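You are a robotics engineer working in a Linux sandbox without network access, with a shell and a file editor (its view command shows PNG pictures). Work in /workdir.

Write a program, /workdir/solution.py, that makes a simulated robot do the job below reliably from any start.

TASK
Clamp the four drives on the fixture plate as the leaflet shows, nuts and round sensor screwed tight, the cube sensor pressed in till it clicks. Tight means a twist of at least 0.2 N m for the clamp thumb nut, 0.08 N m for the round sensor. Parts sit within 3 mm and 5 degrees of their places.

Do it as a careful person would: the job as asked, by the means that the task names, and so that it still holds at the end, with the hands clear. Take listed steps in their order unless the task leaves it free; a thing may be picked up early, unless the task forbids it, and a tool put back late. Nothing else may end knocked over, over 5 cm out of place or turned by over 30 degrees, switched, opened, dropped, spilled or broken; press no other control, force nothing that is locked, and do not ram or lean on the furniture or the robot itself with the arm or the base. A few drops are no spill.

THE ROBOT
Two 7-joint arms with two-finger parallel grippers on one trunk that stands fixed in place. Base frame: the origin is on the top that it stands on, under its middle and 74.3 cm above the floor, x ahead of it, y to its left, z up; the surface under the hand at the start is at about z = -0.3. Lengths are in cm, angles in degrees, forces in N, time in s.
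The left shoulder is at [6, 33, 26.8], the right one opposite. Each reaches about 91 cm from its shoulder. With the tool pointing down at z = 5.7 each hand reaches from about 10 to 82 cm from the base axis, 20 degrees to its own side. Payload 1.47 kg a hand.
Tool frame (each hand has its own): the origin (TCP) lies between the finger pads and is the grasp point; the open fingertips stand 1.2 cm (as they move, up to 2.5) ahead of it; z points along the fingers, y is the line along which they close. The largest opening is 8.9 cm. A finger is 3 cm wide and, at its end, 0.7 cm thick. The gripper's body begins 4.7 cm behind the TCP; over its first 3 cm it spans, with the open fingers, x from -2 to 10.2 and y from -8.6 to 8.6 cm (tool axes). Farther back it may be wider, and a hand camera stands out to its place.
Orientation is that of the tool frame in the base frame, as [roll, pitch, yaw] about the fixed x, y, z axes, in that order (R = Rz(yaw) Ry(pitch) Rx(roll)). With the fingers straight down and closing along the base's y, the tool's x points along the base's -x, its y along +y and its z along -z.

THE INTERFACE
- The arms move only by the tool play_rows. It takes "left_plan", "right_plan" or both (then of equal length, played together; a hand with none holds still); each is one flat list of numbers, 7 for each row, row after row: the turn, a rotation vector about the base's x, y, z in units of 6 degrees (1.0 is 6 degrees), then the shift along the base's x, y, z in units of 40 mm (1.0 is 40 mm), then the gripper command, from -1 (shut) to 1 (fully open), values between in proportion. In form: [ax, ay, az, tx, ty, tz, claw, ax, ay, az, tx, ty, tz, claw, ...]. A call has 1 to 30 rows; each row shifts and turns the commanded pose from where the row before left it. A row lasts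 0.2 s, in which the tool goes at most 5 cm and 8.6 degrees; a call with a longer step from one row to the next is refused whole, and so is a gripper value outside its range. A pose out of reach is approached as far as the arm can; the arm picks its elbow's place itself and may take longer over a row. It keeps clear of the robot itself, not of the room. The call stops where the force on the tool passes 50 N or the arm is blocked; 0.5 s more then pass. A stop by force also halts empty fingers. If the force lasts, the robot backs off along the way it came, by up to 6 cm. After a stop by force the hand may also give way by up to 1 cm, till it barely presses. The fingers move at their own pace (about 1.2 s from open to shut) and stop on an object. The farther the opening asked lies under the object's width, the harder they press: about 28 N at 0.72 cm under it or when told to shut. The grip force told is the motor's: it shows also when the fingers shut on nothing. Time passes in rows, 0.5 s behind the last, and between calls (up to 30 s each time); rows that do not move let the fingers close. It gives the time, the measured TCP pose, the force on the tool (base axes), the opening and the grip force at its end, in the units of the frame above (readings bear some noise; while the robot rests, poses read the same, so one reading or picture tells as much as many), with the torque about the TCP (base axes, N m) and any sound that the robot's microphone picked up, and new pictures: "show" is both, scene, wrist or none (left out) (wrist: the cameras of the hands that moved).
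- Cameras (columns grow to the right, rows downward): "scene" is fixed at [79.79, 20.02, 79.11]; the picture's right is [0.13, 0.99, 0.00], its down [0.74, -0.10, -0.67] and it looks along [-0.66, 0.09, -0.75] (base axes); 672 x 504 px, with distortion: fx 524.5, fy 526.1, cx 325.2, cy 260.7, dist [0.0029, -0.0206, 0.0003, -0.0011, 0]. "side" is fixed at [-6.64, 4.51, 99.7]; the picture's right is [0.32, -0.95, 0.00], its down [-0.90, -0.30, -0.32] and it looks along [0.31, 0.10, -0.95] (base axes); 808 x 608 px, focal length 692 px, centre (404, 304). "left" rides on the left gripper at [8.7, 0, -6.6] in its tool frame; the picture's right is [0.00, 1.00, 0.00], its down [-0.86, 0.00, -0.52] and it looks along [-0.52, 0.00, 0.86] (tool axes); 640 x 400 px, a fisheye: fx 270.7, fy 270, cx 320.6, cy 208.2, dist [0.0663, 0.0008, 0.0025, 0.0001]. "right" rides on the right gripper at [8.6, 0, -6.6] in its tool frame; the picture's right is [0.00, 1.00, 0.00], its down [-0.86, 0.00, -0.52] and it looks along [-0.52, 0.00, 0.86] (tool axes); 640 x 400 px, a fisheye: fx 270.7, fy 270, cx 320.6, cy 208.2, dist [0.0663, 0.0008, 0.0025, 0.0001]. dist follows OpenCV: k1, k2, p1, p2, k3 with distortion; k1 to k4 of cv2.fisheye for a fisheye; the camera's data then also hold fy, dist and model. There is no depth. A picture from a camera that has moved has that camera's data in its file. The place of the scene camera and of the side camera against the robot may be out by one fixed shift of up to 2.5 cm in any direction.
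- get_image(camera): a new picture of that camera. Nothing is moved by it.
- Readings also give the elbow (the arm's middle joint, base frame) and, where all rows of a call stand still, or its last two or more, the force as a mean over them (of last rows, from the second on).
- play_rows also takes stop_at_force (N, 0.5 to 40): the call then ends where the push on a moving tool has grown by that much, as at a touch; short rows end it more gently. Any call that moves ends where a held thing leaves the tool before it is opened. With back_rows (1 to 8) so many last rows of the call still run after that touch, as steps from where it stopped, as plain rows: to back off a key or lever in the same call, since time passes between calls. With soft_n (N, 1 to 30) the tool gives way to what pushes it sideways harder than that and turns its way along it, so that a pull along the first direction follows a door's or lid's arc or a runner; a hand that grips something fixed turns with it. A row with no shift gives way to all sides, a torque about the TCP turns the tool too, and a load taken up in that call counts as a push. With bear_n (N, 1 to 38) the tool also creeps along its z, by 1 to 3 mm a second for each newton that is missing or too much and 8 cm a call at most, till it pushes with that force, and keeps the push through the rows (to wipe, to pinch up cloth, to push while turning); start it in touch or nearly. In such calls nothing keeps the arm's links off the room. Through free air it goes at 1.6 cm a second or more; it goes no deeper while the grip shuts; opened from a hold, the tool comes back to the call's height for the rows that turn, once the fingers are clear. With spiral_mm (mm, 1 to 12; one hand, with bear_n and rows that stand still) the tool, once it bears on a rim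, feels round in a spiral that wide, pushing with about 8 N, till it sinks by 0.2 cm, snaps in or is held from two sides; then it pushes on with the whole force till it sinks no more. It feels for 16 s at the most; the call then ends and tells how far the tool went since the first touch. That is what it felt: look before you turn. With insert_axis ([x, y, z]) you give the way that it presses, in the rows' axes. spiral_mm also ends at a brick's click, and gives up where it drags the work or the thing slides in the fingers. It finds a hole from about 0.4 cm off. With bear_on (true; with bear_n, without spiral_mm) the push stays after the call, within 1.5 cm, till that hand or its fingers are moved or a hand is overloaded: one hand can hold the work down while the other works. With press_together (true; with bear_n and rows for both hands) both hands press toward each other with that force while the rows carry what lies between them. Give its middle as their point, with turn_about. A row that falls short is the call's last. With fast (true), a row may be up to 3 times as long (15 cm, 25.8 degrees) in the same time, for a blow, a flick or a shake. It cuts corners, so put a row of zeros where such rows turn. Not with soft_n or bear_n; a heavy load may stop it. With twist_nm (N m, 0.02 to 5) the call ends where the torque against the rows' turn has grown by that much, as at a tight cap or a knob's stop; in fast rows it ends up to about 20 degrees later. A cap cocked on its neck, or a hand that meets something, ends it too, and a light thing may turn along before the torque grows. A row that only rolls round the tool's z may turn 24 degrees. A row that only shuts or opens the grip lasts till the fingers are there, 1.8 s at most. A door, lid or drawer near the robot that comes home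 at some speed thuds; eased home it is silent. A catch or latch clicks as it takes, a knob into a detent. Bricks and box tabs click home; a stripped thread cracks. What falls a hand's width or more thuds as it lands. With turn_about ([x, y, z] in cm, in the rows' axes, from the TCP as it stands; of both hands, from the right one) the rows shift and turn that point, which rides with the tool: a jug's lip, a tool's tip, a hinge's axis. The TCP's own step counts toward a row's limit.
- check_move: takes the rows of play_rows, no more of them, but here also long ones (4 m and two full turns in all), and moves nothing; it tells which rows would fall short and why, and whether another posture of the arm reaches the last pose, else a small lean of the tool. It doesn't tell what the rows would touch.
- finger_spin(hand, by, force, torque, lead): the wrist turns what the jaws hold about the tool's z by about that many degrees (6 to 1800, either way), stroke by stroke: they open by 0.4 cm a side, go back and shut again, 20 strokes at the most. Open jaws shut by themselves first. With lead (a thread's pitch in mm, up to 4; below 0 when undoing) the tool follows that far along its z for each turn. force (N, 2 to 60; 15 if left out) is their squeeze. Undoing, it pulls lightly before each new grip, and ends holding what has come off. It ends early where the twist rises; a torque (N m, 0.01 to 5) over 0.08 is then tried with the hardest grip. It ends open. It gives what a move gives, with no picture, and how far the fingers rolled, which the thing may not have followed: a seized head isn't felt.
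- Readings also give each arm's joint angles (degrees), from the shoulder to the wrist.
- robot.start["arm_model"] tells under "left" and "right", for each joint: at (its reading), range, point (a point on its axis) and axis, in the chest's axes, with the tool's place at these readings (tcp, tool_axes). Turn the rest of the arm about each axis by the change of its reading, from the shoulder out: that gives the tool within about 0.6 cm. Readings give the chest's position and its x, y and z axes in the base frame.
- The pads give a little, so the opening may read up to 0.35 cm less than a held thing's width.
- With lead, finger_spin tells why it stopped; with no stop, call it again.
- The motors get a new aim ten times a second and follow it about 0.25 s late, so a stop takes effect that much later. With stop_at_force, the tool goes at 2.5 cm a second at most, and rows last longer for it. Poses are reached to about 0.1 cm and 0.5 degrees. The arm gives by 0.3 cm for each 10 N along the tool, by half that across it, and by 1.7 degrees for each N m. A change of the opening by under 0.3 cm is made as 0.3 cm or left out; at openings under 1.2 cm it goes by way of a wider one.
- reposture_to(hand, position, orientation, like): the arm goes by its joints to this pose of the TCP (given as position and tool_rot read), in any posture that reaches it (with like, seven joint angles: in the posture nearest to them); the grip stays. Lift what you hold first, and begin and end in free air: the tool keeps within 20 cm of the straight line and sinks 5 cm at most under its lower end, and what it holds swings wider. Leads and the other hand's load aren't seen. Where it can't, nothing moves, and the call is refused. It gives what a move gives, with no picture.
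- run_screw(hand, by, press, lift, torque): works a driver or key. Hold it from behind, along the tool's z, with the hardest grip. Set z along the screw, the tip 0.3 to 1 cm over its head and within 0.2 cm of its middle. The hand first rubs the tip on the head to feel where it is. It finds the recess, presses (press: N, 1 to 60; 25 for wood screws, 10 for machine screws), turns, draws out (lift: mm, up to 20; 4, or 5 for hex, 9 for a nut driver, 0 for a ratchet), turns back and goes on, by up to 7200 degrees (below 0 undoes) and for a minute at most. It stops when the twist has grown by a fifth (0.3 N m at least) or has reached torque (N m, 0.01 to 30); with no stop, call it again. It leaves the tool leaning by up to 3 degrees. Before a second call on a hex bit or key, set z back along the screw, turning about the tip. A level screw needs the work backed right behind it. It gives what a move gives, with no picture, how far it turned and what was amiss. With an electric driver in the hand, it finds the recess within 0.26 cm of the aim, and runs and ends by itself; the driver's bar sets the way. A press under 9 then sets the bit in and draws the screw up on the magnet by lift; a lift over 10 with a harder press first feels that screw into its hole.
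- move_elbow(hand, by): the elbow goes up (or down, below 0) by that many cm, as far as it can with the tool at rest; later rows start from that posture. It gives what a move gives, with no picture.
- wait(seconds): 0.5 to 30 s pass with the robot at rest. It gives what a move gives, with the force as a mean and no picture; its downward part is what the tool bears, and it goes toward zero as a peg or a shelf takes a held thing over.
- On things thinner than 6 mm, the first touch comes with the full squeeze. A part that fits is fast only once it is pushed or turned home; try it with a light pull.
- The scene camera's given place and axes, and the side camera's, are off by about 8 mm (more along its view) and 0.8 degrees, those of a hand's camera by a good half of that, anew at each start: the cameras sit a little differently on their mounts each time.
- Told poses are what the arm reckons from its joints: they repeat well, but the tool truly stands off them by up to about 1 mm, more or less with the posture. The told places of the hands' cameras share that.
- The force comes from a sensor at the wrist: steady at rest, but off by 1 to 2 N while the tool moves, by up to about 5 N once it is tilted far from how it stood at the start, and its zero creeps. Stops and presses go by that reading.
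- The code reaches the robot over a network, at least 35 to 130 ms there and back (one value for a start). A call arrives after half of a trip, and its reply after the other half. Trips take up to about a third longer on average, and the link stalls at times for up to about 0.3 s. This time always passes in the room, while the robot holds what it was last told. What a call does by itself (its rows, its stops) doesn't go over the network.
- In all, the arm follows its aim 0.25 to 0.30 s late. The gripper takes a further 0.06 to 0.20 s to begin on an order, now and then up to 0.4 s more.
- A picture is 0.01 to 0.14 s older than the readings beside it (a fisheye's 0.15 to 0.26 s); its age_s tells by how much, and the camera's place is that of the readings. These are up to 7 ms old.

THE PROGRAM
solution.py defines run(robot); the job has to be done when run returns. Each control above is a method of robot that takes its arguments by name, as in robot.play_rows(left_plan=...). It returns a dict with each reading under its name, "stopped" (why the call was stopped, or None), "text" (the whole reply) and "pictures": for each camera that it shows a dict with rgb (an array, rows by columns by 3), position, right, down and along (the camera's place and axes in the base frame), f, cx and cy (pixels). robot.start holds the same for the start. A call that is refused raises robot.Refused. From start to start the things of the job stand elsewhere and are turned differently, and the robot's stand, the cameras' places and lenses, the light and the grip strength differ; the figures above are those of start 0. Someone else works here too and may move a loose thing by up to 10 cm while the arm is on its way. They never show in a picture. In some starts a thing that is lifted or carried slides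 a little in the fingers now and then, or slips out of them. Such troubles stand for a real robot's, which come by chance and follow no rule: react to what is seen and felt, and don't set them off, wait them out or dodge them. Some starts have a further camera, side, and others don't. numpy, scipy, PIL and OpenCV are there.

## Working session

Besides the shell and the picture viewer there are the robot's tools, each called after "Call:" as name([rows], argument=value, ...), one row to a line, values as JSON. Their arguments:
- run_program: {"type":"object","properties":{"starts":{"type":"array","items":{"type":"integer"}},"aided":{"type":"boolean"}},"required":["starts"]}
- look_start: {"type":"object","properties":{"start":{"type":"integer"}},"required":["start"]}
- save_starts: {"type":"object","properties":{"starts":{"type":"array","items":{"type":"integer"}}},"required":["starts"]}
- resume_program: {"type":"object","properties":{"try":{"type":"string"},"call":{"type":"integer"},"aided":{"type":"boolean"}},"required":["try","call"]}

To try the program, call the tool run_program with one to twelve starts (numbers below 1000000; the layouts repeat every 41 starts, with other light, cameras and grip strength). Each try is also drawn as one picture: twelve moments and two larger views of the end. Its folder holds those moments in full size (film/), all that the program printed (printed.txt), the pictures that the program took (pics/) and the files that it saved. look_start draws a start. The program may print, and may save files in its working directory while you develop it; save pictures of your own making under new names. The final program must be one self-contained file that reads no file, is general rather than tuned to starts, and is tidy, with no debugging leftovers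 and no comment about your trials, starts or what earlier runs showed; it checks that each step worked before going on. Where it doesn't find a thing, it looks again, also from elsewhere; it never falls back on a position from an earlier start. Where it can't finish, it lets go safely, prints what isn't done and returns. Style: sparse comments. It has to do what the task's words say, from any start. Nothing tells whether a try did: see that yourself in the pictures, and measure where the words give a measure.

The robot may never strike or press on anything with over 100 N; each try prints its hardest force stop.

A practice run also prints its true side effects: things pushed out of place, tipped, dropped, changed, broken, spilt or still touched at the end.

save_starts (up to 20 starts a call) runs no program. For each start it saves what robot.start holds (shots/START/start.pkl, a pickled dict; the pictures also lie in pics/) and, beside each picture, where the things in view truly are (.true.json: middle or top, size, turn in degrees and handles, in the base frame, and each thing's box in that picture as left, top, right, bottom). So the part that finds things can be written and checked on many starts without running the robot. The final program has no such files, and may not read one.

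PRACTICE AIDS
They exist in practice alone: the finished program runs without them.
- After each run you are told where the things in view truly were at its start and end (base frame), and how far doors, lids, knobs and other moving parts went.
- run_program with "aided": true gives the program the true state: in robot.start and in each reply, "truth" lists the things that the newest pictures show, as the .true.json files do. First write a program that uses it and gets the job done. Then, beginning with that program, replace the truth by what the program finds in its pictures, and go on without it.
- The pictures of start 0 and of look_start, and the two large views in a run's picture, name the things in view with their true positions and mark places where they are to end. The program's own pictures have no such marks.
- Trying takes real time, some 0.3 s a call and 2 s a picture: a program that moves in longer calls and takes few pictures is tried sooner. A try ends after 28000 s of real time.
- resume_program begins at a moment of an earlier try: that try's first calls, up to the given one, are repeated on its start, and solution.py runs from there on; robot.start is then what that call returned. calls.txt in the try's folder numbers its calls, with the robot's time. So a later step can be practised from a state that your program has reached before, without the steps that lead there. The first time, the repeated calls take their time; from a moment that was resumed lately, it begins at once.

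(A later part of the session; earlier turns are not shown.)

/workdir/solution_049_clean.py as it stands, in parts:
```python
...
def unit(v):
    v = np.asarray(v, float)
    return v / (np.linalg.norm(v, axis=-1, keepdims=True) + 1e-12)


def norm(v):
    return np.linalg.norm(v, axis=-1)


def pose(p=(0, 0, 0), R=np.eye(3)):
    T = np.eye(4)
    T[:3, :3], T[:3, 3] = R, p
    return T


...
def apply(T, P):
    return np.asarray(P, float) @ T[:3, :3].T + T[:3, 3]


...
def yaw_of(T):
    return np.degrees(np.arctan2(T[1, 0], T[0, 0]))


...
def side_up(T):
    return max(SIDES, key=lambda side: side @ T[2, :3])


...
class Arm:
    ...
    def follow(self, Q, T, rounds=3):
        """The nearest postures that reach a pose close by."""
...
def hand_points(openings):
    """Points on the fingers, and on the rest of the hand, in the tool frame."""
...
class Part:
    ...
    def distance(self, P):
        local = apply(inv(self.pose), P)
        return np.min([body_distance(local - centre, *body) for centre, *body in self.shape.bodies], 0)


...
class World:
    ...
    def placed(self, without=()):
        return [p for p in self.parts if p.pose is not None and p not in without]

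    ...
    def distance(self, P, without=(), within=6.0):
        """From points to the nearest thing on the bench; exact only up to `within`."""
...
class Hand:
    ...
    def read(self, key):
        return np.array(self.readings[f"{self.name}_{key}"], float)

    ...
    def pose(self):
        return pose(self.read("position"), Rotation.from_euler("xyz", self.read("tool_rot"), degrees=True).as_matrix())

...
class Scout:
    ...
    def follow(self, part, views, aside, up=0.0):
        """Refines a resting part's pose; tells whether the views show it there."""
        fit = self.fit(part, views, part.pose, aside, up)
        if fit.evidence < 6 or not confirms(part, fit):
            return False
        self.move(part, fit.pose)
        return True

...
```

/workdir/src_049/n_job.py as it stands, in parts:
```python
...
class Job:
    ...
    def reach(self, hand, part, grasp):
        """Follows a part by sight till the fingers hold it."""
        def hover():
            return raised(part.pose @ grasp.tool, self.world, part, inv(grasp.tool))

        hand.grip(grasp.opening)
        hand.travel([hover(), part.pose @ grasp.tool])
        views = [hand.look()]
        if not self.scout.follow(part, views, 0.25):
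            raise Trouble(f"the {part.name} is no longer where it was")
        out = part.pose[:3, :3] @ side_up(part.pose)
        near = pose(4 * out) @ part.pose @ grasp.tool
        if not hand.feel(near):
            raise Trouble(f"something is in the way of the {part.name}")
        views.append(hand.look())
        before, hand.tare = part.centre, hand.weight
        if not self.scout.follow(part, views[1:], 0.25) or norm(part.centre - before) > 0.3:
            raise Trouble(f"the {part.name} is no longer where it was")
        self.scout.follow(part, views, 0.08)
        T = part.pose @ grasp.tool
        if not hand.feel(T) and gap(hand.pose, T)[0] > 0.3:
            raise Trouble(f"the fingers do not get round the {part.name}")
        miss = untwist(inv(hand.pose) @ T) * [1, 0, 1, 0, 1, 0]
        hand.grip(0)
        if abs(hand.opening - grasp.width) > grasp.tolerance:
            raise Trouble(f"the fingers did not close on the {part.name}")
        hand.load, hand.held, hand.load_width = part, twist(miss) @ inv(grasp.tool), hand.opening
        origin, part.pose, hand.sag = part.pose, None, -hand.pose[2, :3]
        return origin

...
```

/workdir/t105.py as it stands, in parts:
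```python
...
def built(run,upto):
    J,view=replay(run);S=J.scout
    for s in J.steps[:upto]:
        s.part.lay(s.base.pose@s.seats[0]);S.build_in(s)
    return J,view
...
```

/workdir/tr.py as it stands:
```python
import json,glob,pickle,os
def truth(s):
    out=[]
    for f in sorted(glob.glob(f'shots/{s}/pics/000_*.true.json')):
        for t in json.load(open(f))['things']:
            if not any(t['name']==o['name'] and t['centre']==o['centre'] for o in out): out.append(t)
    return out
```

View /workdir/v/a.png

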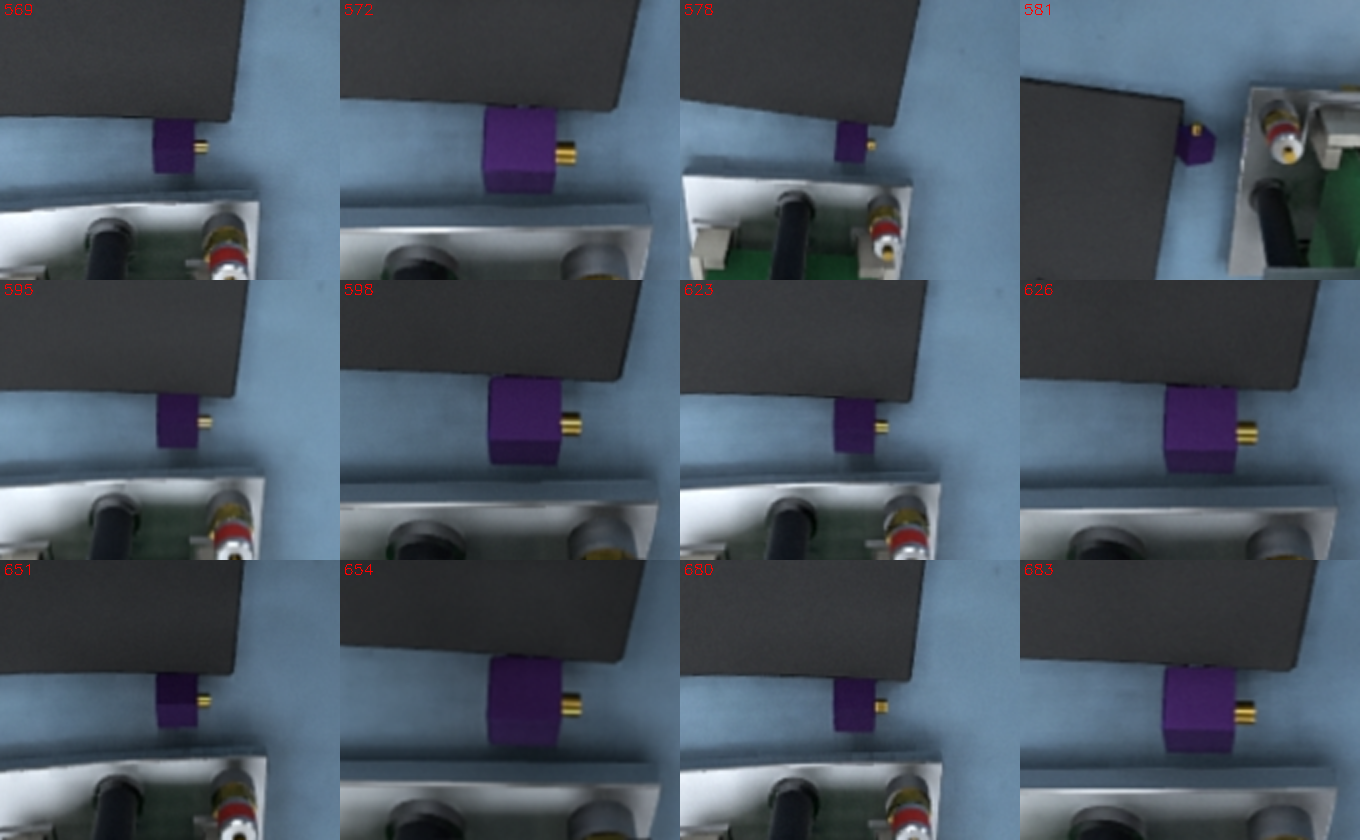

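```bash
cd /workdir && cat t105.py; cat resume.py; cat mk.sh; sed -n 1665,1692p solution.py; grep -n "class World" -A110 solution.py
```

```text
from rp import *
import time,pickle,sys
def built(run,upto):
    J,view=replay(run);S=J.scout
    for s in J.steps[:upto]:
        s.part.lay(s.base.pose@s.seats[0]);S.build_in(s)
    return J,view
if __name__=='__main__':
    J,view=built('043_start145',11);S=J.scout;step=J.steps[11];nut=step.part
    nut.pose=None;nut.last_seen=np.array([8.6,-.9,5])
    V=[view(n) for n in (466,469,477,480)]
    print(S.review(nut,V,nut.last_seen,[]),nut.pose,side_up(nut.pose),J.world.level)
    seats=[step.base.pose@s for s in step.seats]
    t=time.time();print(plan(J.hands,nut,seats,30),time.time()-t)
    print(sum(np.isfinite(crowding(J.world,nut.pose@g.tool,g,[nut])) for g in shifting_grasps(nut,side_up(nut.pose))))
    print(plan_drag(J.hands,nut),time.time()-t)
# resume.py RUN START TAG : dev build that starts from the state saved at that step
import sys,pickle,zlib,base64,os,numpy as np
run,s,tag=sys.argv[1:4]
st=[x for x in pickle.load(open(f'runs/{run}_start{s}/states.pkl','rb')) if x['tag']==tag][0]
st['maps']=[(m.dtype.name,np.pad(m,((0,0),(390-m.shape[1],0)),'edge').astype(np.float16).tobytes()) for m in st['maps']]
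def plain(x):
    if isinstance(x,np.ndarray): return ('arr',x.tolist())
    if isinstance(x,(list,tuple)): return [plain(y) for y in x]
    return x.item() if isinstance(x,np.generic) else x
blob=base64.b64encode(zlib.compress(pickle.dumps({k:plain(v) for k,v in st.items()}),9))
open('/tmp/dev_resume.py','w').write(f'''
import zlib,base64
def _arr(x): return np.array(x[1]) if isinstance(x,tuple) else [_arr(y) for y in x] if isinstance(x,list) else x
ST={{k:_arr(v) for k,v in _pickle.loads(zlib.decompress(base64.b64decode({blob!r}))).items()}}
def _resume(self):
    J=DEV['job'];W=J.world;W.level=ST['level'];DEV['n']=ST['n']
    W.leaflets,W.bench,W.clutter,W.bare=[np.frombuffer(b,np.float16).reshape(GRID.shape[:2]).astype(t) for t,b in ST['maps']]
    W.inland=(ndimage.distance_transform_edt(W.bench)-ndimage.distance_transform_edt(~W.bench))*CELL
    W.parts+=[Part(k,n) for k,n,_,_ in ST['parts'][len(W.parts):]]
    for p,(k,n,T,l) in zip(W.parts,ST['parts']): p.pose,p.last_seen=T,l
    J.hands.sort(key=lambda h:h.name!=ST['hands'][0][0])
    for h,x in zip(J.hands,ST['hands']): h.mount,h.gains,h.aim,h.asked=x[1:]
    for h in J.hands:
        if gap(h.aim,h.pose)[0]>.5: h.aim,h.asked=h.pose,h.opening
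    for s,x in zip(J.steps,ST['steps']): s.done,s.fastened=x
    for p in W.parts:
        if p.pose is not None: p.lay(W.settled(p,p.pose))
    for s in J.steps:
        if s.done: self.build_in(s)
Scout.survey=_resume
''')
os.system('./mk.sh /tmp/dev_resume.py '+' '.join(sys.argv[4:]));print('call',st['n'])
#!/bin/bash
# dev build
head -2 dev_truth.py > /tmp/dev_kinds.py
python3 build.py src/[a-z]_*.py /tmp/dev_kinds.py dev_log.py "$@" && python3 -m py_compile solution.py
        if np.isfinite(cost):
            options += [(cost + extra + i + 2 * len(hand.shunned), hand, grasp, goal)
                        for goal, extra in goals for i, hand in enumerate(hands)]

    def once(measure, hand, grasp, T, roll):
        key = (measure, hand, grasp.opening, roll, *T.round(2).ravel())
        if key not in known:
            known[key] = measure(hand, part, grasp, T, roll)
        return known[key]

    best, least, sequels = None, np.inf, {}
    for cost, hand, grasp, goal in sorted(options, key=lambda option: option[0]):
        later = sequels.get(id(goal), 0)
        for measure, user, where, roll in ((arm_strain, hand, part.pose, 0), (tightness, hands[0], goal, sweep),
                                           (arm_strain, hand, goal, sweep)):
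            if cost + later < least - 1:
                cost += once(measure, user, grasp, where @ grasp.tool, roll)
        if cost + later < least - 1:
            if not sequel:
                return hand, grasp, goal
            if id(goal) not in sequels:
                sequels[id(goal)] = sequel(goal)
            if cost + sequels[id(goal)] < least:
                best, least = (hand, grasp, goal), cost + sequels[id(goal)]
    return best


def next_sides(shape, up):
877:class World:
878-    """The known parts, the leaflets, and a map of whatever else stands on the bench."""
879-
880-    def __init__(self):
881-        self.parts, self.bumps = [], []
882-        self.level = -0.5
883-        self.leaflets = (LEAFLET_NEAREST - GRID[..., 0]) * np.cos(LEAFLET_LEAN)
884-        self.bench = self.inland = self.clutter = self.bare = None
885-
886-    def placed(self, without=()):
887-        return [p for p in self.parts if p.pose is not None and p not in without]
888-
889-    def around(self, part):
890-        return [(p, p.pose) for p in self.placed([part])]
891-
892-    @staticmethod
893-    def robot_distance(P):
894-        return np.min([body_distance(apply(inv(T), P), half, r) for T, half, r in ROBOT_BODIES], 0)
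895-
896-    @staticmethod
897-    def berth_distance(P):
898-        """To the space round the feet of its arms that the robot keeps the hands out of."""
899-        return np.hypot(P[..., 0] - 6, np.abs(P[..., 1]) - 33) - np.interp(P[..., 2], (6, 11), (7.6, 6.6))
900-
901-    def wall_distance(self, P):
902-        """To the leaning leaflets, to whatever rises behind them, and to the bounds of the arms' space."""
903-        feet = P - np.minimum((P[..., 2:] - self.level) * np.tan(LEAFLET_LEAN), LEAFLET_DEPTH) * X
904-        out = np.hypot(P[..., 0] - 6, np.maximum(np.abs(P[..., 1]) - 33, 0))
905-        return np.minimum(on_map(self.leaflets, feet), ROAM - out)
906-
907-    def part_distance(self, P, without=(), within=6.0):
908-        d = np.full(P.shape[:-1], within)
909-        for part in self.placed(without):
910-            close = norm(P - part.centre) < norm(part.shape.half) + within
911-            if close.any():
912-                d[close] = np.minimum(d[close], part.distance(P[close]))
913-        return d
914-
915-    def distance(self, P, without=(), within=6.0):
916-        """From points to the nearest thing on the bench; exact only up to `within`."""
917-        height, d = P[..., 2] - self.level, self.wall_distance(P)
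918-        if self.clutter is None:
919-            return np.minimum(d, height - STUD_TOP - 1)
920-        low = height < STUD_TOP + 2 + within
921-        clutter = np.maximum(on_map(self.clutter, P[low]), height[low] - CLUTTER_HEIGHT)
922-        d[low] = np.min([d[low], clutter, self.part_distance(P[low], without, within)], 0)
923-        return np.min([d] + [p.distance(P) for p in self.placed(without) if p.top > self.level + STUD_TOP + 2], 0)
924-
925-    def supports(self, part, T):
926-        """Whether a part in this pose rests on the bench or on another part, and does not run through one."""
927-        P = apply(T, part.shape.skin)
928-        holders = ("plate", "rack", "comb", "board") if part.kind in HOLDER_FLOORS else ("plate",)
929-        depth = -self.part_distance(np.r_[P, [P.mean(0)]], [p for p in self.parts if p is part or p.kind in holders])
930-        if (depth > 0.15).mean() > 0.12 or depth[-1] > 0.35:
931-            return False
932-        low = P[P[:, 2] < P[:, 2].mean()]
933-        height = low[:, 2].min() - self.floor(part, T)
934-        return part.kind == "plate" or abs(height) < 0.4 or height > 0 and self.part_distance(low, [part]).min() < 0.3
935-
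936-    def floor(self, part, T):
937-        """The height of the bench, or of the flat thing on it, under the middle of a part in this pose."""
938-        below = apply(T, part.shape.centre) * [1, 1, 0] + (self.level + 0.3) * Z
939-        floors = [FLOORS.get(p.kind, 0) for p in self.placed([part]) if p.distance(below) < 0]
940-        return self.level + max(floors, default=0)
941-
942-    def settled(self, part, T):
943-        """The pose made level and put on its floor, where it nearly is so already."""
944-        shape, up, centre = part.shape, side_up(T), apply(T, part.shape.centre)
945-        level = about(centre, pose(R=Rotation.align_vectors([Z], [T[:3, :3] @ up])[0].as_matrix())) @ T
946-        corners = apply(level, shape.corners)
947-        if norm(corners - apply(T, shape.corners)).max() > 0.2 or shape.is_round and not up[2]:
948-            return T
949-        floor = self.floor(part, T)
950-        drop = floor - corners[:, 2].min()
951-        return shift(z=drop) @ level if abs(drop) < (0.28 if floor > self.level else 0.4) else level
952-
953-
954-def on_map(values, P):
955-    cells = np.moveaxis((P[..., :2] - GRID[0, 0]) / CELL, -1, 0)
956-    return ndimage.map_coordinates(values, cells, order=1, mode="nearest")
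957-
958-
959-# ---------------------------------------------------------------- moving the arms
960-
961-PARKED = np.array([-80.0, 12, 0, 70, 0, 105, 0])
962-TUCKED = np.array([-40.0, 0, 100, 0, 100])
963-TRANSIT_FLOOR = 8.0
964-
965-
966-class Trouble(Exception):
967-    """A step did not go as planned."""
968-
969-
970-class NoWay(Trouble):
971-    """An arm cannot get to a pose."""
972-
973-
974-class Refusal(NoWay):
975-    """The robot does not take a call."""
976-
977-
978-class Hand:
979-    """One arm with its gripper and camera."""
980-
981-    def __init__(self, robot, name, readings, world):
982-        self.robot, self.name, self.readings, self.world = robot, name, readings, world
983-        self.arm = Arm(robot.start["arm_model"][name], np.array(robot.start["chest position"]))
984-        self.other = None
985-        self.aim, self.asked = self.pose, FULL_OPENING
986-        self.mount, self.gains = np.eye(4), np.ones(3)
987-        self.load = self.held = self.load_width = self.sag = self.tare = None
```

```bash
cd /workdir && cat > t114.py <<'E'
from t105 import *
np.set_printoptions(precision=2,suppress=True)
J,view=built('049_start157',12);S=J.scout;step=J.steps[12];cube=step.part;W=J.world
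print(cube.name,cube.pose,W.level)
for p in W.parts: print(p.name,None if p.pose is None else (p.centre,round(yaw_of(p.pose),1)))
for a,b in ((569,572),(595,598),(623,626),(651,654),(680,683)):
    V=[view(a),view(b)]
    ok=S.follow(cube,V,0.25)
    h=V[1].hand if hasattr(V[1],'hand') else None
    for h in J.hands:
        T=h.pose
        if norm(T[:3,3]-cube.centre)<9:
            out=cube.pose[:3,:3]@side_up(cube.pose)
            G=pose(-4*out)@T
            print(a,h.name,ok,cube.centre,'out',out,'tool z',T[:3,2],'y',T[:3,1],'tcp',G[:3,3])
            for op in (2.5,3.3,4.0):
                P=np.concatenate([apply(G,x) for x in hand_points((op,op))])
                print('   ',op,[(p.name,round(p.distance(P).min(),2)) for p in W.placed() if p.distance(P).min()<0.8],'low',P[:,2].min()-W.level)
    for h in J.hands: h.readings[h.name+'_position']=np.array([0,0,99.])
E
cp solution.py /tmp/keep.py; head -20 dv.py; OMP_NUM_THREADS=1 python3 t114.py; cmp solution.py solution_049_clean.py
```

```text
import sys,pickle,time,glob,os;sys.path.insert(0,'src')
import importlib
globals().update({k:v for k,v in importlib.import_module(sorted(os.path.basename(f)[:-3] for f in glob.glob('src/[a-z]_*.py'))[-1]).__dict__.items() if not k.startswith('__')})
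from d_vision import *
from mont import mont
import tr
exec(open('dev_truth.py').read())
np.set_printoptions(linewidth=200,suppress=True,precision=3)
class Rb: start=pickle.load(open('shots/0/start.pkl','rb'))
def load(path,told_mount=False,only=None):
    D=pickle.load(open(path+'/views.pkl','rb'));R=dict(Rb.start);W=World();H={h:Hand(Rb,h,R,W) for h in HANDS};H['left'].other=H['right'];H['right'].other=H['left'];V=[]
    pics=[f for f in sorted(glob.glob(path+'/pics/*.png'),key=lambda f:int(os.path.basename(f).split('_')[0])) if not os.path.basename(f).startswith('000_')]
    for i,d in enumerate(D):
        if only and not only(i,d,D): V.append(None);continue
        if 'rgb' not in d['pic']: d['pic']['rgb']=cv2.imread(pics[i-len(D)])[...,::-1].copy()
        h=d['hand'];a=H[h]
        for k in HANDS: R[k+'_joint angles']=d['q'][k]
        R[h+'_position']=d['tool'][:3,3];R[h+'_tool_rot']=Rotation.from_matrix(d['tool'][:3,:3]).as_euler('xyz',degrees=True);R[h+'_gripper_width']=d['opening']
        a.load=d['load'] and Part(d['parts'][d['load']][0],d['load']);a.held=d['held']
        if told_mount: a.mount=d['mount'];a.gains=d.get('gains',a.gains)
cube sensor [[ 0.02  0.1  -1.   24.11]
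 [ 0.41  0.91  0.1   0.31]
 [ 0.91 -0.41 -0.02  0.98]
 [ 0.    0.    0.    1.  ]] -0.19231389681346148
fixture plate (array([27.03, 11.77,  5.43]), np.float64(-93.4))
round sensor (array([21.4 ,  4.68,  3.76]), np.float64(-93.4))
first comb (array([22.24, 12.05,  2.61]), np.float64(-93.4))
second comb (array([31.82, 11.48,  2.61]), np.float64(86.6))
red drive (array([27.26, 15.66,  5.41]), np.float64(-93.4))
yellow drive (array([27.11, 13.07,  5.41]), np.float64(-93.4))
blue drive (array([26.96, 10.47,  5.41]), np.float64(-93.4))
green drive (array([26.8 ,  7.88,  5.41]), np.float64(-93.4))
first sleeve (array([27.45, 18.95,  5.25]), np.float64(-93.4))
second sleeve (array([26.61,  4.58,  5.25]), np.float64(-93.4))
clamp bar (array([27.03, 11.77,  9.71]), np.float64(-93.4))
first thumb nut (array([27.45, 18.95, 11.06]), np.float64(-93.4))
second thumb nut (array([26.61,  4.58, 11.06]), np.float64(-93.4))
cube sensor (array([23.01,  0.41,  0.96]), np.float64(87.0))
rack (array([24.37, 29.26,  1.01]), np.float64(-94.6))
board (array([29.12, -6.38,  0.11]), np.float64(-97.8))
569 left True [23.06  0.32  1.12] out [0.   0.44 0.9 ] tool z [ 0.04  0.25 -0.97] y [-1.    0.09 -0.02] tcp [23.01  0.33  3.48]
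    2.5 [('fixture plate', np.float64(0.6)), ('cube sensor', np.float64(0.12)), ('board', np.float64(0.36))] low 0.9581102393470557
    3.3 [('fixture plate', np.float64(0.61)), ('cube sensor', np.float64(0.52)), ('board', np.float64(0.4))] low 0.9897897312466639
    4.0 [('fixture plate', np.float64(0.62)), ('board', np.float64(0.45))] low 1.0412674991512476
595 right True [23.03  0.34  1.1 ] out [-0.01  0.45  0.89] tool z [ 0.04  0.24 -0.97] y [-1.    0.09 -0.02] tcp [23.21  0.31  3.56]
    2.5 [('fixture plate', np.float64(0.64)), ('cube sensor', np.float64(-0.1)), ('board', np.float64(0.44))] low 1.0426251231085504
    3.3 [('fixture plate', np.float64(0.65)), ('cube sensor', np.float64(0.25)), ('board', np.float64(0.47))] low 1.0731117785675537
    4.0 [('fixture plate', np.float64(0.67)), ('cube sensor', np.float64(0.59)), ('board', np.float64(0.53))] low 1.1236074605334119
623 left True [23.04  0.32  1.11] out [-0.02  0.44  0.9 ] tool z [ 0.04  0.25 -0.97] y [-1.    0.09 -0.02] tcp [23.1   0.34  3.54]
    2.5 [('fixture plate', np.float64(0.59)), ('cube sensor', np.float64(-0.03)), ('board', np.float64(0.41))] low 1.013536344605397
    3.3 [('fixture plate', np.float64(0.59)), ('cube sensor', np.float64(0.36)), ('board', np.float64(0.46))] low 1.0439107787830018
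    4.0 [('fixture plate', np.float64(0.61)), ('cube sensor', np.float64(0.71)), ('board', np.float64(0.51))] low 1.0942411112789585
651 right True [23.04  0.32  1.12] out [-0.02  0.45  0.89] tool z [ 0.04  0.23 -0.97] y [-1.    0.06 -0.03] tcp [23.    0.38  3.5 ]
    2.5 [('fixture plate', np.float64(0.62)), ('cube sensor', np.float64(0.05)), ('board', np.float64(0.38))] low 0.9766127934095981
    3.3 [('fixture plate', np.float64(0.63)), ('cube sensor', np.float64(0.45)), ('board', np.float64(0.42))] low 1.0047371660491378
    4.0 [('fixture plate', np.float64(0.65)), ('cube sensor', np.float64(0.79)), ('board', np.float64(0.47))] low 1.0531844899904577
680 left True [23.06  0.29  1.14] out [-0.02  0.45  0.89] tool z [ 0.05  0.24 -0.97] y [-1.    0.09 -0.02] tcp [23.09  0.26  3.56]
    2.5 [('fixture plate', np.float64(0.68)), ('cube sensor', np.float64(-0.01)), ('board', np.float64(0.43))] low 1.0328561320124032
    3.3 [('fixture plate', np.float64(0.68)), ('cube sensor', np.float64(0.39)), ('board', np.float64(0.48))] low 1.0624022614520456
    4.0 [('fixture plate', np.float64(0.7)), ('cube sensor', np.float64(0.73)), ('board', np.float64(0.53))] low 1.1120477500543469
```

```bash
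cd /workdir && cat >> t114.py <<'E'
print('----')
for a,b in ((569,572),(595,598),(680,683)):
    for n in (a,b):
        view(n)
        h=min(J.hands,key=lambda h:norm(h.pose[:3,3]-cube.centre));T=h.pose
        for f in ((0,) if n==a else (0,.25,.5,1)):
            G=pose(-4*f*out)@T
            print(n,f,G[:3,3],[[(p.name,round(float(p.distance(apply(G,x)).min()),2)) for p in W.placed() if p.distance(apply(G,x)).min()<0.9] for x in hand_points((3.3,3.3))])
        for h in J.hands: h.readings[h.name+'_position']=np.array([0,0,99.])
E
OMP_NUM_THREADS=1 python3 t114.py | sed -n '/----/,$p'; sed -n 987,1130p solution.py; grep -n "^def raised" -A22 solution.py
```

```text
----
569 0 [23.01  0.45 17.34] [[], []]
572 0 [23.02  2.08  7.08] [[('fixture plate', 0.87), ('round sensor', -0.18), ('second sleeve', 0.37), ('clamp bar', 0.33)], [('clamp bar', 0.48), ('second thumb nut', 0.58)]]
572 0.25 [23.04  1.63  6.18] [[('round sensor', 0.02), ('second sleeve', 0.65)], []]
572 0.5 [23.05  1.18  5.29] [[('round sensor', 0.46), ('cube sensor', 0.8)], []]
572 1 [23.09  0.29  3.5 ] [[('fixture plate', 0.64), ('cube sensor', 0.41), ('board', 0.42)], []]
595 0 [23.03  0.5  17.34] [[], []]
598 0 [23.15  2.12  7.13] [[('fixture plate', 0.74), ('round sensor', -0.16), ('second sleeve', 0.24), ('clamp bar', 0.26), ('second thumb nut', 0.87)], [('clamp bar', 0.41), ('second thumb nut', 0.5)]]
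598 0.25 [23.17  1.67  6.23] [[('round sensor', -0.0), ('second sleeve', 0.55)], [('clamp bar', 0.87), ('second thumb nut', 0.86)]]
598 0.5 [23.19  1.22  5.34] [[('round sensor', 0.41), ('cube sensor', 0.78)], []]
598 1 [23.22  0.33  3.55] [[('fixture plate', 0.62), ('cube sensor', 0.27), ('board', 0.46)], []]
680 0 [23.03  0.37 17.36] [[], []]
683 0 [23.02  2.04  7.14] [[('fixture plate', 0.88), ('round sensor', -0.15), ('second sleeve', 0.38), ('clamp bar', 0.37)], [('clamp bar', 0.53), ('second thumb nut', 0.64)]]
683 0.25 [23.04  1.59  6.24] [[('round sensor', 0.06), ('second sleeve', 0.69)], []]
683 0.5 [23.06  1.15  5.35] [[('round sensor', 0.49), ('cube sensor', 0.82)], []]
683 1 [23.09  0.26  3.56] [[('fixture plate', 0.68), ('cube sensor', 0.39), ('board', 0.48)], []]
        self.load = self.held = self.load_width = self.sag = self.tare = None
        self.heard, self.shunned = "", []

    def read(self, key):
        return np.array(self.readings[f"{self.name}_{key}"], float)

    @property
    def pose(self):
        return pose(self.read("position"), Rotation.from_euler("xyz", self.read("tool_rot"), degrees=True).as_matrix())

    @property
    def joints(self):
        return self.read("joint angles")

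    @property
    def opening(self):
        return float(self.read("gripper_width"))

    @property
    def weight(self):
        return -self.read("wrist_force")[2]

    def call(self, control, **arguments):
        try:
            reply = getattr(self.robot, control)(**arguments)
        except self.robot.Refused as refusal:
            raise Refusal(f"{control} was refused ({refusal})") from refusal
        self.readings.update(reply)
        self.heard += "".join(line for line in reply["text"].splitlines() if line.startswith("heard"))
        return reply

    def check_load(self):
        if self.load and self.opening < self.load_width - 0.3:
            part, self.load = self.load, None
            part.last_seen = apply(self.pose @ self.held, part.shape.centre)
            raise Trouble(f"the {part.name} slipped out of the fingers")

    def unload(self, T):
        """Notes that the load now rests in a pose."""
        part, self.load = self.load, None
        part.lay(T)
        return part

    def row(self, T, count=1):
        degrees = Rotation.from_matrix(T[:3, :3] @ self.aim[:3, :3].T).as_rotvec(degrees=True)
        claw = np.clip(2 * self.asked / FULL_OPENING - 1, -1, 1)
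        return np.r_[degrees / 6 / count, (T - self.aim)[:3, 3] / 4 / count, claw].tolist()

    def can_reach(self, T):
        return "fall short" not in self.call("check_move", **{f"{self.name}_plan": self.row(T)})["text"]

    def play(self, T, count, **options):
        """Moves the commanded pose to T in so many rows; tells whether the move ran to its end."""
        start, way, row = self.aim, (T - self.aim)[:3, 3], self.row(T, count)
        for first in range(0, count, 30):
            reply = self.call("play_rows", **{f"{self.name}_plan": row * min(30, count - first)}, **options)
            if "out of reach" in reply["text"] and not reply["stopped"] and differ(self.pose, T, 0.25, 3):
                self.aim = self.pose
                raise NoWay(f"the {self.name} arm does not reach {T[:3, 3].round()}")
            if reply["stopped"]:
                share = np.clip((self.pose - start)[:3, 3] @ way / (way @ way + 1e-9), -0.2, 1)
                reached = pose(start[:3, 3] + share * way, blend(start, T, share)[:3, :3])
                self.aim = reached if gap(reached, self.pose)[0] < 0.3 else self.pose
                break
        else:
            self.aim = T
        self.check_load()
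        if not self.load and "left the tool" in (reply["stopped"] or ""):
            return self.play(T, count, **options)
        return self.aim is T

    def line(self, T, speed=15.0, **options):
        distance, angle = gap(self.aim, T)
        return self.play(T, int(max(angle / 8, distance / (0.2 * speed))) + 1, **options)

    def feel(self, T, force=5.0, speed=2.5):
        """Goes straight toward a pose and stops at a touch; tells whether it got there."""
        return self.line(T, speed, stop_at_force=force)

    def rise(self, T):
        """Goes straight up; an arm that does not follow the rows lifts its elbow and goes by its joints."""
        try:
            self.line(T, 8)
        except NoWay:
            self.call("move_elbow", hand=self.name, by=5)
            Q = self.arm.solve(T, 0.5)
            change = np.abs(Q - self.joints).max(1) + 5 * np.maximum(0, 3 - self.arm.slack(Q).min(1))
            if change.min(initial=np.inf) > 40 or not self.reposture(Q[change.argmin()]):
                raise

    def grip(self, opening):
        self.asked = min(opening, FULL_OPENING)
        self.play(self.aim, 1)

    def rest(self):
        self.call("wait", seconds=0.5)
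        self.check_load()
        return self.read("wrist_force")

    def look(self):
        self.rest()
        return View(self.call("get_image", camera=self.name)["pictures"][self.name], self)

    def look_askance(self):
        """A view after a roll of the wrist, where there is room for that."""
        for roll in (-65, 65) if self.joints[6] > 0 else (65, -65):
            q = self.joints + roll * np.eye(7)[6]
            if self.arm.slack(q).min() > 2 and self.clearance(q[None], True)[0] > 1.2 and self.go_to(q):
                return [self.look()]
        return []

    def clearance(self, Q, in_transit=False):
        """The least room round the arm in each posture; in transit the hand and its load count in full."""
        C, r, link = self.arm.spheres(Q)
        if in_transit:
            extra = beads((0, -self.opening / 2, 0), (0, self.opening / 2, 0), 2.5, 2)
            if self.load is not None:
                shape = self.load.shape
                P = apply(self.held, shell(shape.centre - shape.half, shape.centre + shape.half, 3.0))
                extra = np.r_[extra, np.c_[P, np.full(len(P), 0.5)]]
            R, p = self.arm.frames(Q)
            C = np.concatenate([C, extra[:, :3] @ R[7].transpose(0, 2, 1) + p[7][:, None]], 1)
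            r, link = np.r_[r, extra[:, 3]], np.r_[link, np.full(len(extra), 8)]

        def between(links, centres, radii):
            mine = np.isin(link, links)
            return (norm(C[:, mine, None] - centres[:, None]) - r[mine, None] - radii).min((1, 2))

        def own(links):
            return C[:, np.isin(link, links)], r[np.isin(link, links)]

        out = (link >= 2) & ((link < 7) | in_transit)
        P = C[:, out]
        floor = self.world.level + TRANSIT_FLOOR * in_transit
        room = np.min([self.world.distance(P), P[..., 2] - floor, self.world.robot_distance(P),
                       *(norm(P - bump) - 12 for bump in self.world.bumps)], 0)
        if in_transit and self.load:
            # A load stays over the bench.
            room[:, -1] = np.minimum(room[:, -1], on_map(self.world.inland, P[:, -1]))
        far, far_radii, _ = self.other.arm.spheres(self.other.joints if in_transit else PARKED)
        return np.min([(room - r[out]).min(1), between(range(2, 9), far, far_radii) - 3.5,
                       between((4, 5), *own((0, 1))) - 0.2,
                       between((7, 8), *own((0, 1))) + 2.2, between((7, 8), *own((2, 3)))], 0)

1613:def raised(T, world, part=None, held=None):
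1614-    """The pose straight above at which the fingers, and what they hold, pass over everything."""
1615-    lowest = T[2, 3] - 2.5 if part is None else apply(T @ held, part.shape.corners)[:, 2].min()
1616-    tops = [world.level + CARRY_HEIGHT] + [p.top + 1.4 for p in world.placed()]
1617-    return shift(z=max(max(tops) - lowest, 0)) @ T
1618-
1619-
1620-def crowding(world, T, grasp, without):
1621-    """How tight the hand sits between other things; infinite where it does not fit."""
1622-    cost = 0.0
1623-    for P, least, ample, lowest in zip(hand_points((grasp.width, grasp.opening)), (0.12, 0.45), (0.6, 1.5), (0.0, 0.7)):
1624-        P = apply(T, P)
1625-        room = min(world.distance(P, without, 2.0).min(), world.robot_distance(P[::2]).min() - 0.2,
1626-                   world.berth_distance(P).min())
1627-        if room < least or P[:, 2].min() < world.level + lowest:
1628-            return np.inf
1629-        cost += 5 * max(0, 1 - room / ample) ** 2
1630-    return cost + 2 * (world.part_distance(apply(T, SIGHT_LINE), without).min() < 0.6)
1631-
1632-
1633-def swings(T, sweep):
1634-    return [T @ turn(Z, a) for a in np.linspace(-sweep, sweep, 7)] if sweep else [T]
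1635-
```

```bash
cd /workdir && grep -n "^def unit" -A3 solution.py; grep -n "def lay" -A14 solution.py; python3 - <<'E'
p='src/n_job.py'
s=open(p).read()
old="""        out = part.pose[:3, :3] @ side_up(part.pose)
        near = pose(4 * out) @ part.pose @ grasp.tool
"""
new="""        closing = (part.pose @ grasp.tool)[:3, 1]
        near = pose(4 * unit(Z - closing[2] * closing)) @ part.pose @ grasp.tool
"""
assert old in s
open(p,'w').write(s.replace(old,new))
E
python3 build.py && python3 unused.py && diff solution.py solution_049_clean.py; cat mc.py | head -80
```

```text
23:def unit(v):
24-    v = np.asarray(v, float)
25-    return v / (np.linalg.norm(v, axis=-1, keepdims=True) + 1e-12)
26-
823:    def lay(self, T):
824-        """Notes the pose; a round part that lies has its y up, and a sleeve that stands has its z up."""
825-        up = T[2, :3]
826-        if self.shape.is_round and abs(up[2]) < 0.7:
827-            T = T @ turn(Z, -np.degrees(np.arctan2(up[0], up[1])))
828-        elif self.kind == "sleeve" and up[2] < 0:
829-            T = T @ about(self.shape.centre, DOWN)
830-        self.pose = T
831-        self.last_seen = self.centre
832-
833-    @contextlib.contextmanager
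834-    def imagined(self, T):
835-        here, self.pose = self.pose, T
836-        yield
837-        self.pose = here
unused ['run', '__init__', '_']
sight_load {'self'}
offer {'self'}
screw {'self'}
press {'self'}
2436 lines; {100: 209, 110: 94, 120: 0, 125: 0, 130: 0, 135: 0}
2122,2123c2122,2123
<         closing = (part.pose @ grasp.tool)[:3, 1]
<         near = pose(4 * unit(Z - closing[2] * closing)) @ part.pose @ grasp.tool
---
>         out = part.pose[:3, :3] @ side_up(part.pose)
>         near = pose(4 * out) @ part.pose @ grasp.tool
# mc.py make N | mc.py run TAG PART(0/1) [IDS..] : fallen parts, is there a plan?
from dv import *
Scout.note_built=lambda self,parts:setattr(self,"built",parts)
SIDE={'comb':[Z,Y,-Y,-Y,-Z],'bar':[Z,Z,-Z,Y],'sleeve':[X],'nut':[Z,-Z,-Z,X],'round':[unit((0,1,-0.05))],'cube':[X,X,Z]}
def make(N):
    rng=np.random.default_rng(1);out=[]
    fs=[f for f in sorted(glob.glob('runs/0*/states.pkl')) if f[5:8] in('034','035','038','040','042')]
    while len(out)<N:
        f=rng.choice(fs);run,s=f[5:8],int(f.split('start')[1].split('/')[0])
        tags=[x['tag'] for x in pickle.load(open(f,'rb'))];w=np.array([.3 if 'drive' in t else .6 if 'comb' in t else 1.5 if 'sensor' in t else 1 for t in tags])
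        tag=str(rng.choice(tags,p=w/w.sum()));J,W,step=state(run,s,tag);p=step.part
        if p.pose is None: continue
        a,b=p.centre,(step.base.pose@step.seats[0])[:3,3]
        c=a+(b-a)*rng.choice([0,rng.uniform()])+rng.normal(0,4,3)
        ups=SIDE.get(p.kind,[X,-X]);R=turn(Z,rng.uniform(0,360))@resting(p.shape,ups[rng.integers(len(ups))])
        d=turn(Z,rng.uniform(0,360))[:3,0]
        for k in np.arange(0,5,.2):
            T=shift(*(c+k*d)[:2],W.level)@R;T=shift(z=min(W.floor(p,T)-W.level,BOARD_TOP))@T
            Q=apply(T,p.shape.skin[::2])+.03*Z
            if min(W.distance(Q,[p]).min(),W.robot_distance(Q).min(),on_map(W.inland,Q).min())>0: out.append((run,s,tag,T));break
    pickle.dump(out,open('mc_cases.pkl','wb'))
def case(i):
    run,s,tag,T=pickle.load(open('mc_cases.pkl','rb'))[i];J,W,step=state(run,s,tag);step.part.lay(T);return J,W,step
def bitten(p,g):
    x,y,z=apply(inv(g.tool),p.shape.skin).T;z=z-tip_reach(g.width);m=(np.abs(x)<1.35)&(z<-.15)
    return np.ptp(y[m]) if m.any() else 0
if __name__=='__main__':
    if sys.argv[1]=='make': make(int(sys.argv[2]));sys.exit()
    C=pickle.load(open('mc_cases.pkl','rb'));ids=list(map(int,sys.argv[4:])) or list(range(len(C)))
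    for i in ids[int(sys.argv[3])::2]:
        J,W,step=case(i);p=step.part;t=time.time();seats=[step.base.pose@s for s in step.seats]
        sw=seat_sweep(J.hands,p,seats)
        if sw is None or p.kind=='round' and sw<20: continue
        m=plan(J.hands,p,seats,sw);r='ok'
        if not m: r='drag' if plan_drag(J.hands,p) else 'NONE'
        elif abs(bitten(p,m[1])-m[1].width)>m[1].tolerance: r='MISS'
        print(i,r,p.kind if p.kind not in DRIVES else 'drive',side_up(p.pose).astype(int).tolist(),p.centre.round(0)[:2],'%.0fs'%(time.time()-t),file=open(f'/tmp/mc_{sys.argv[2]}.txt','a'))
```

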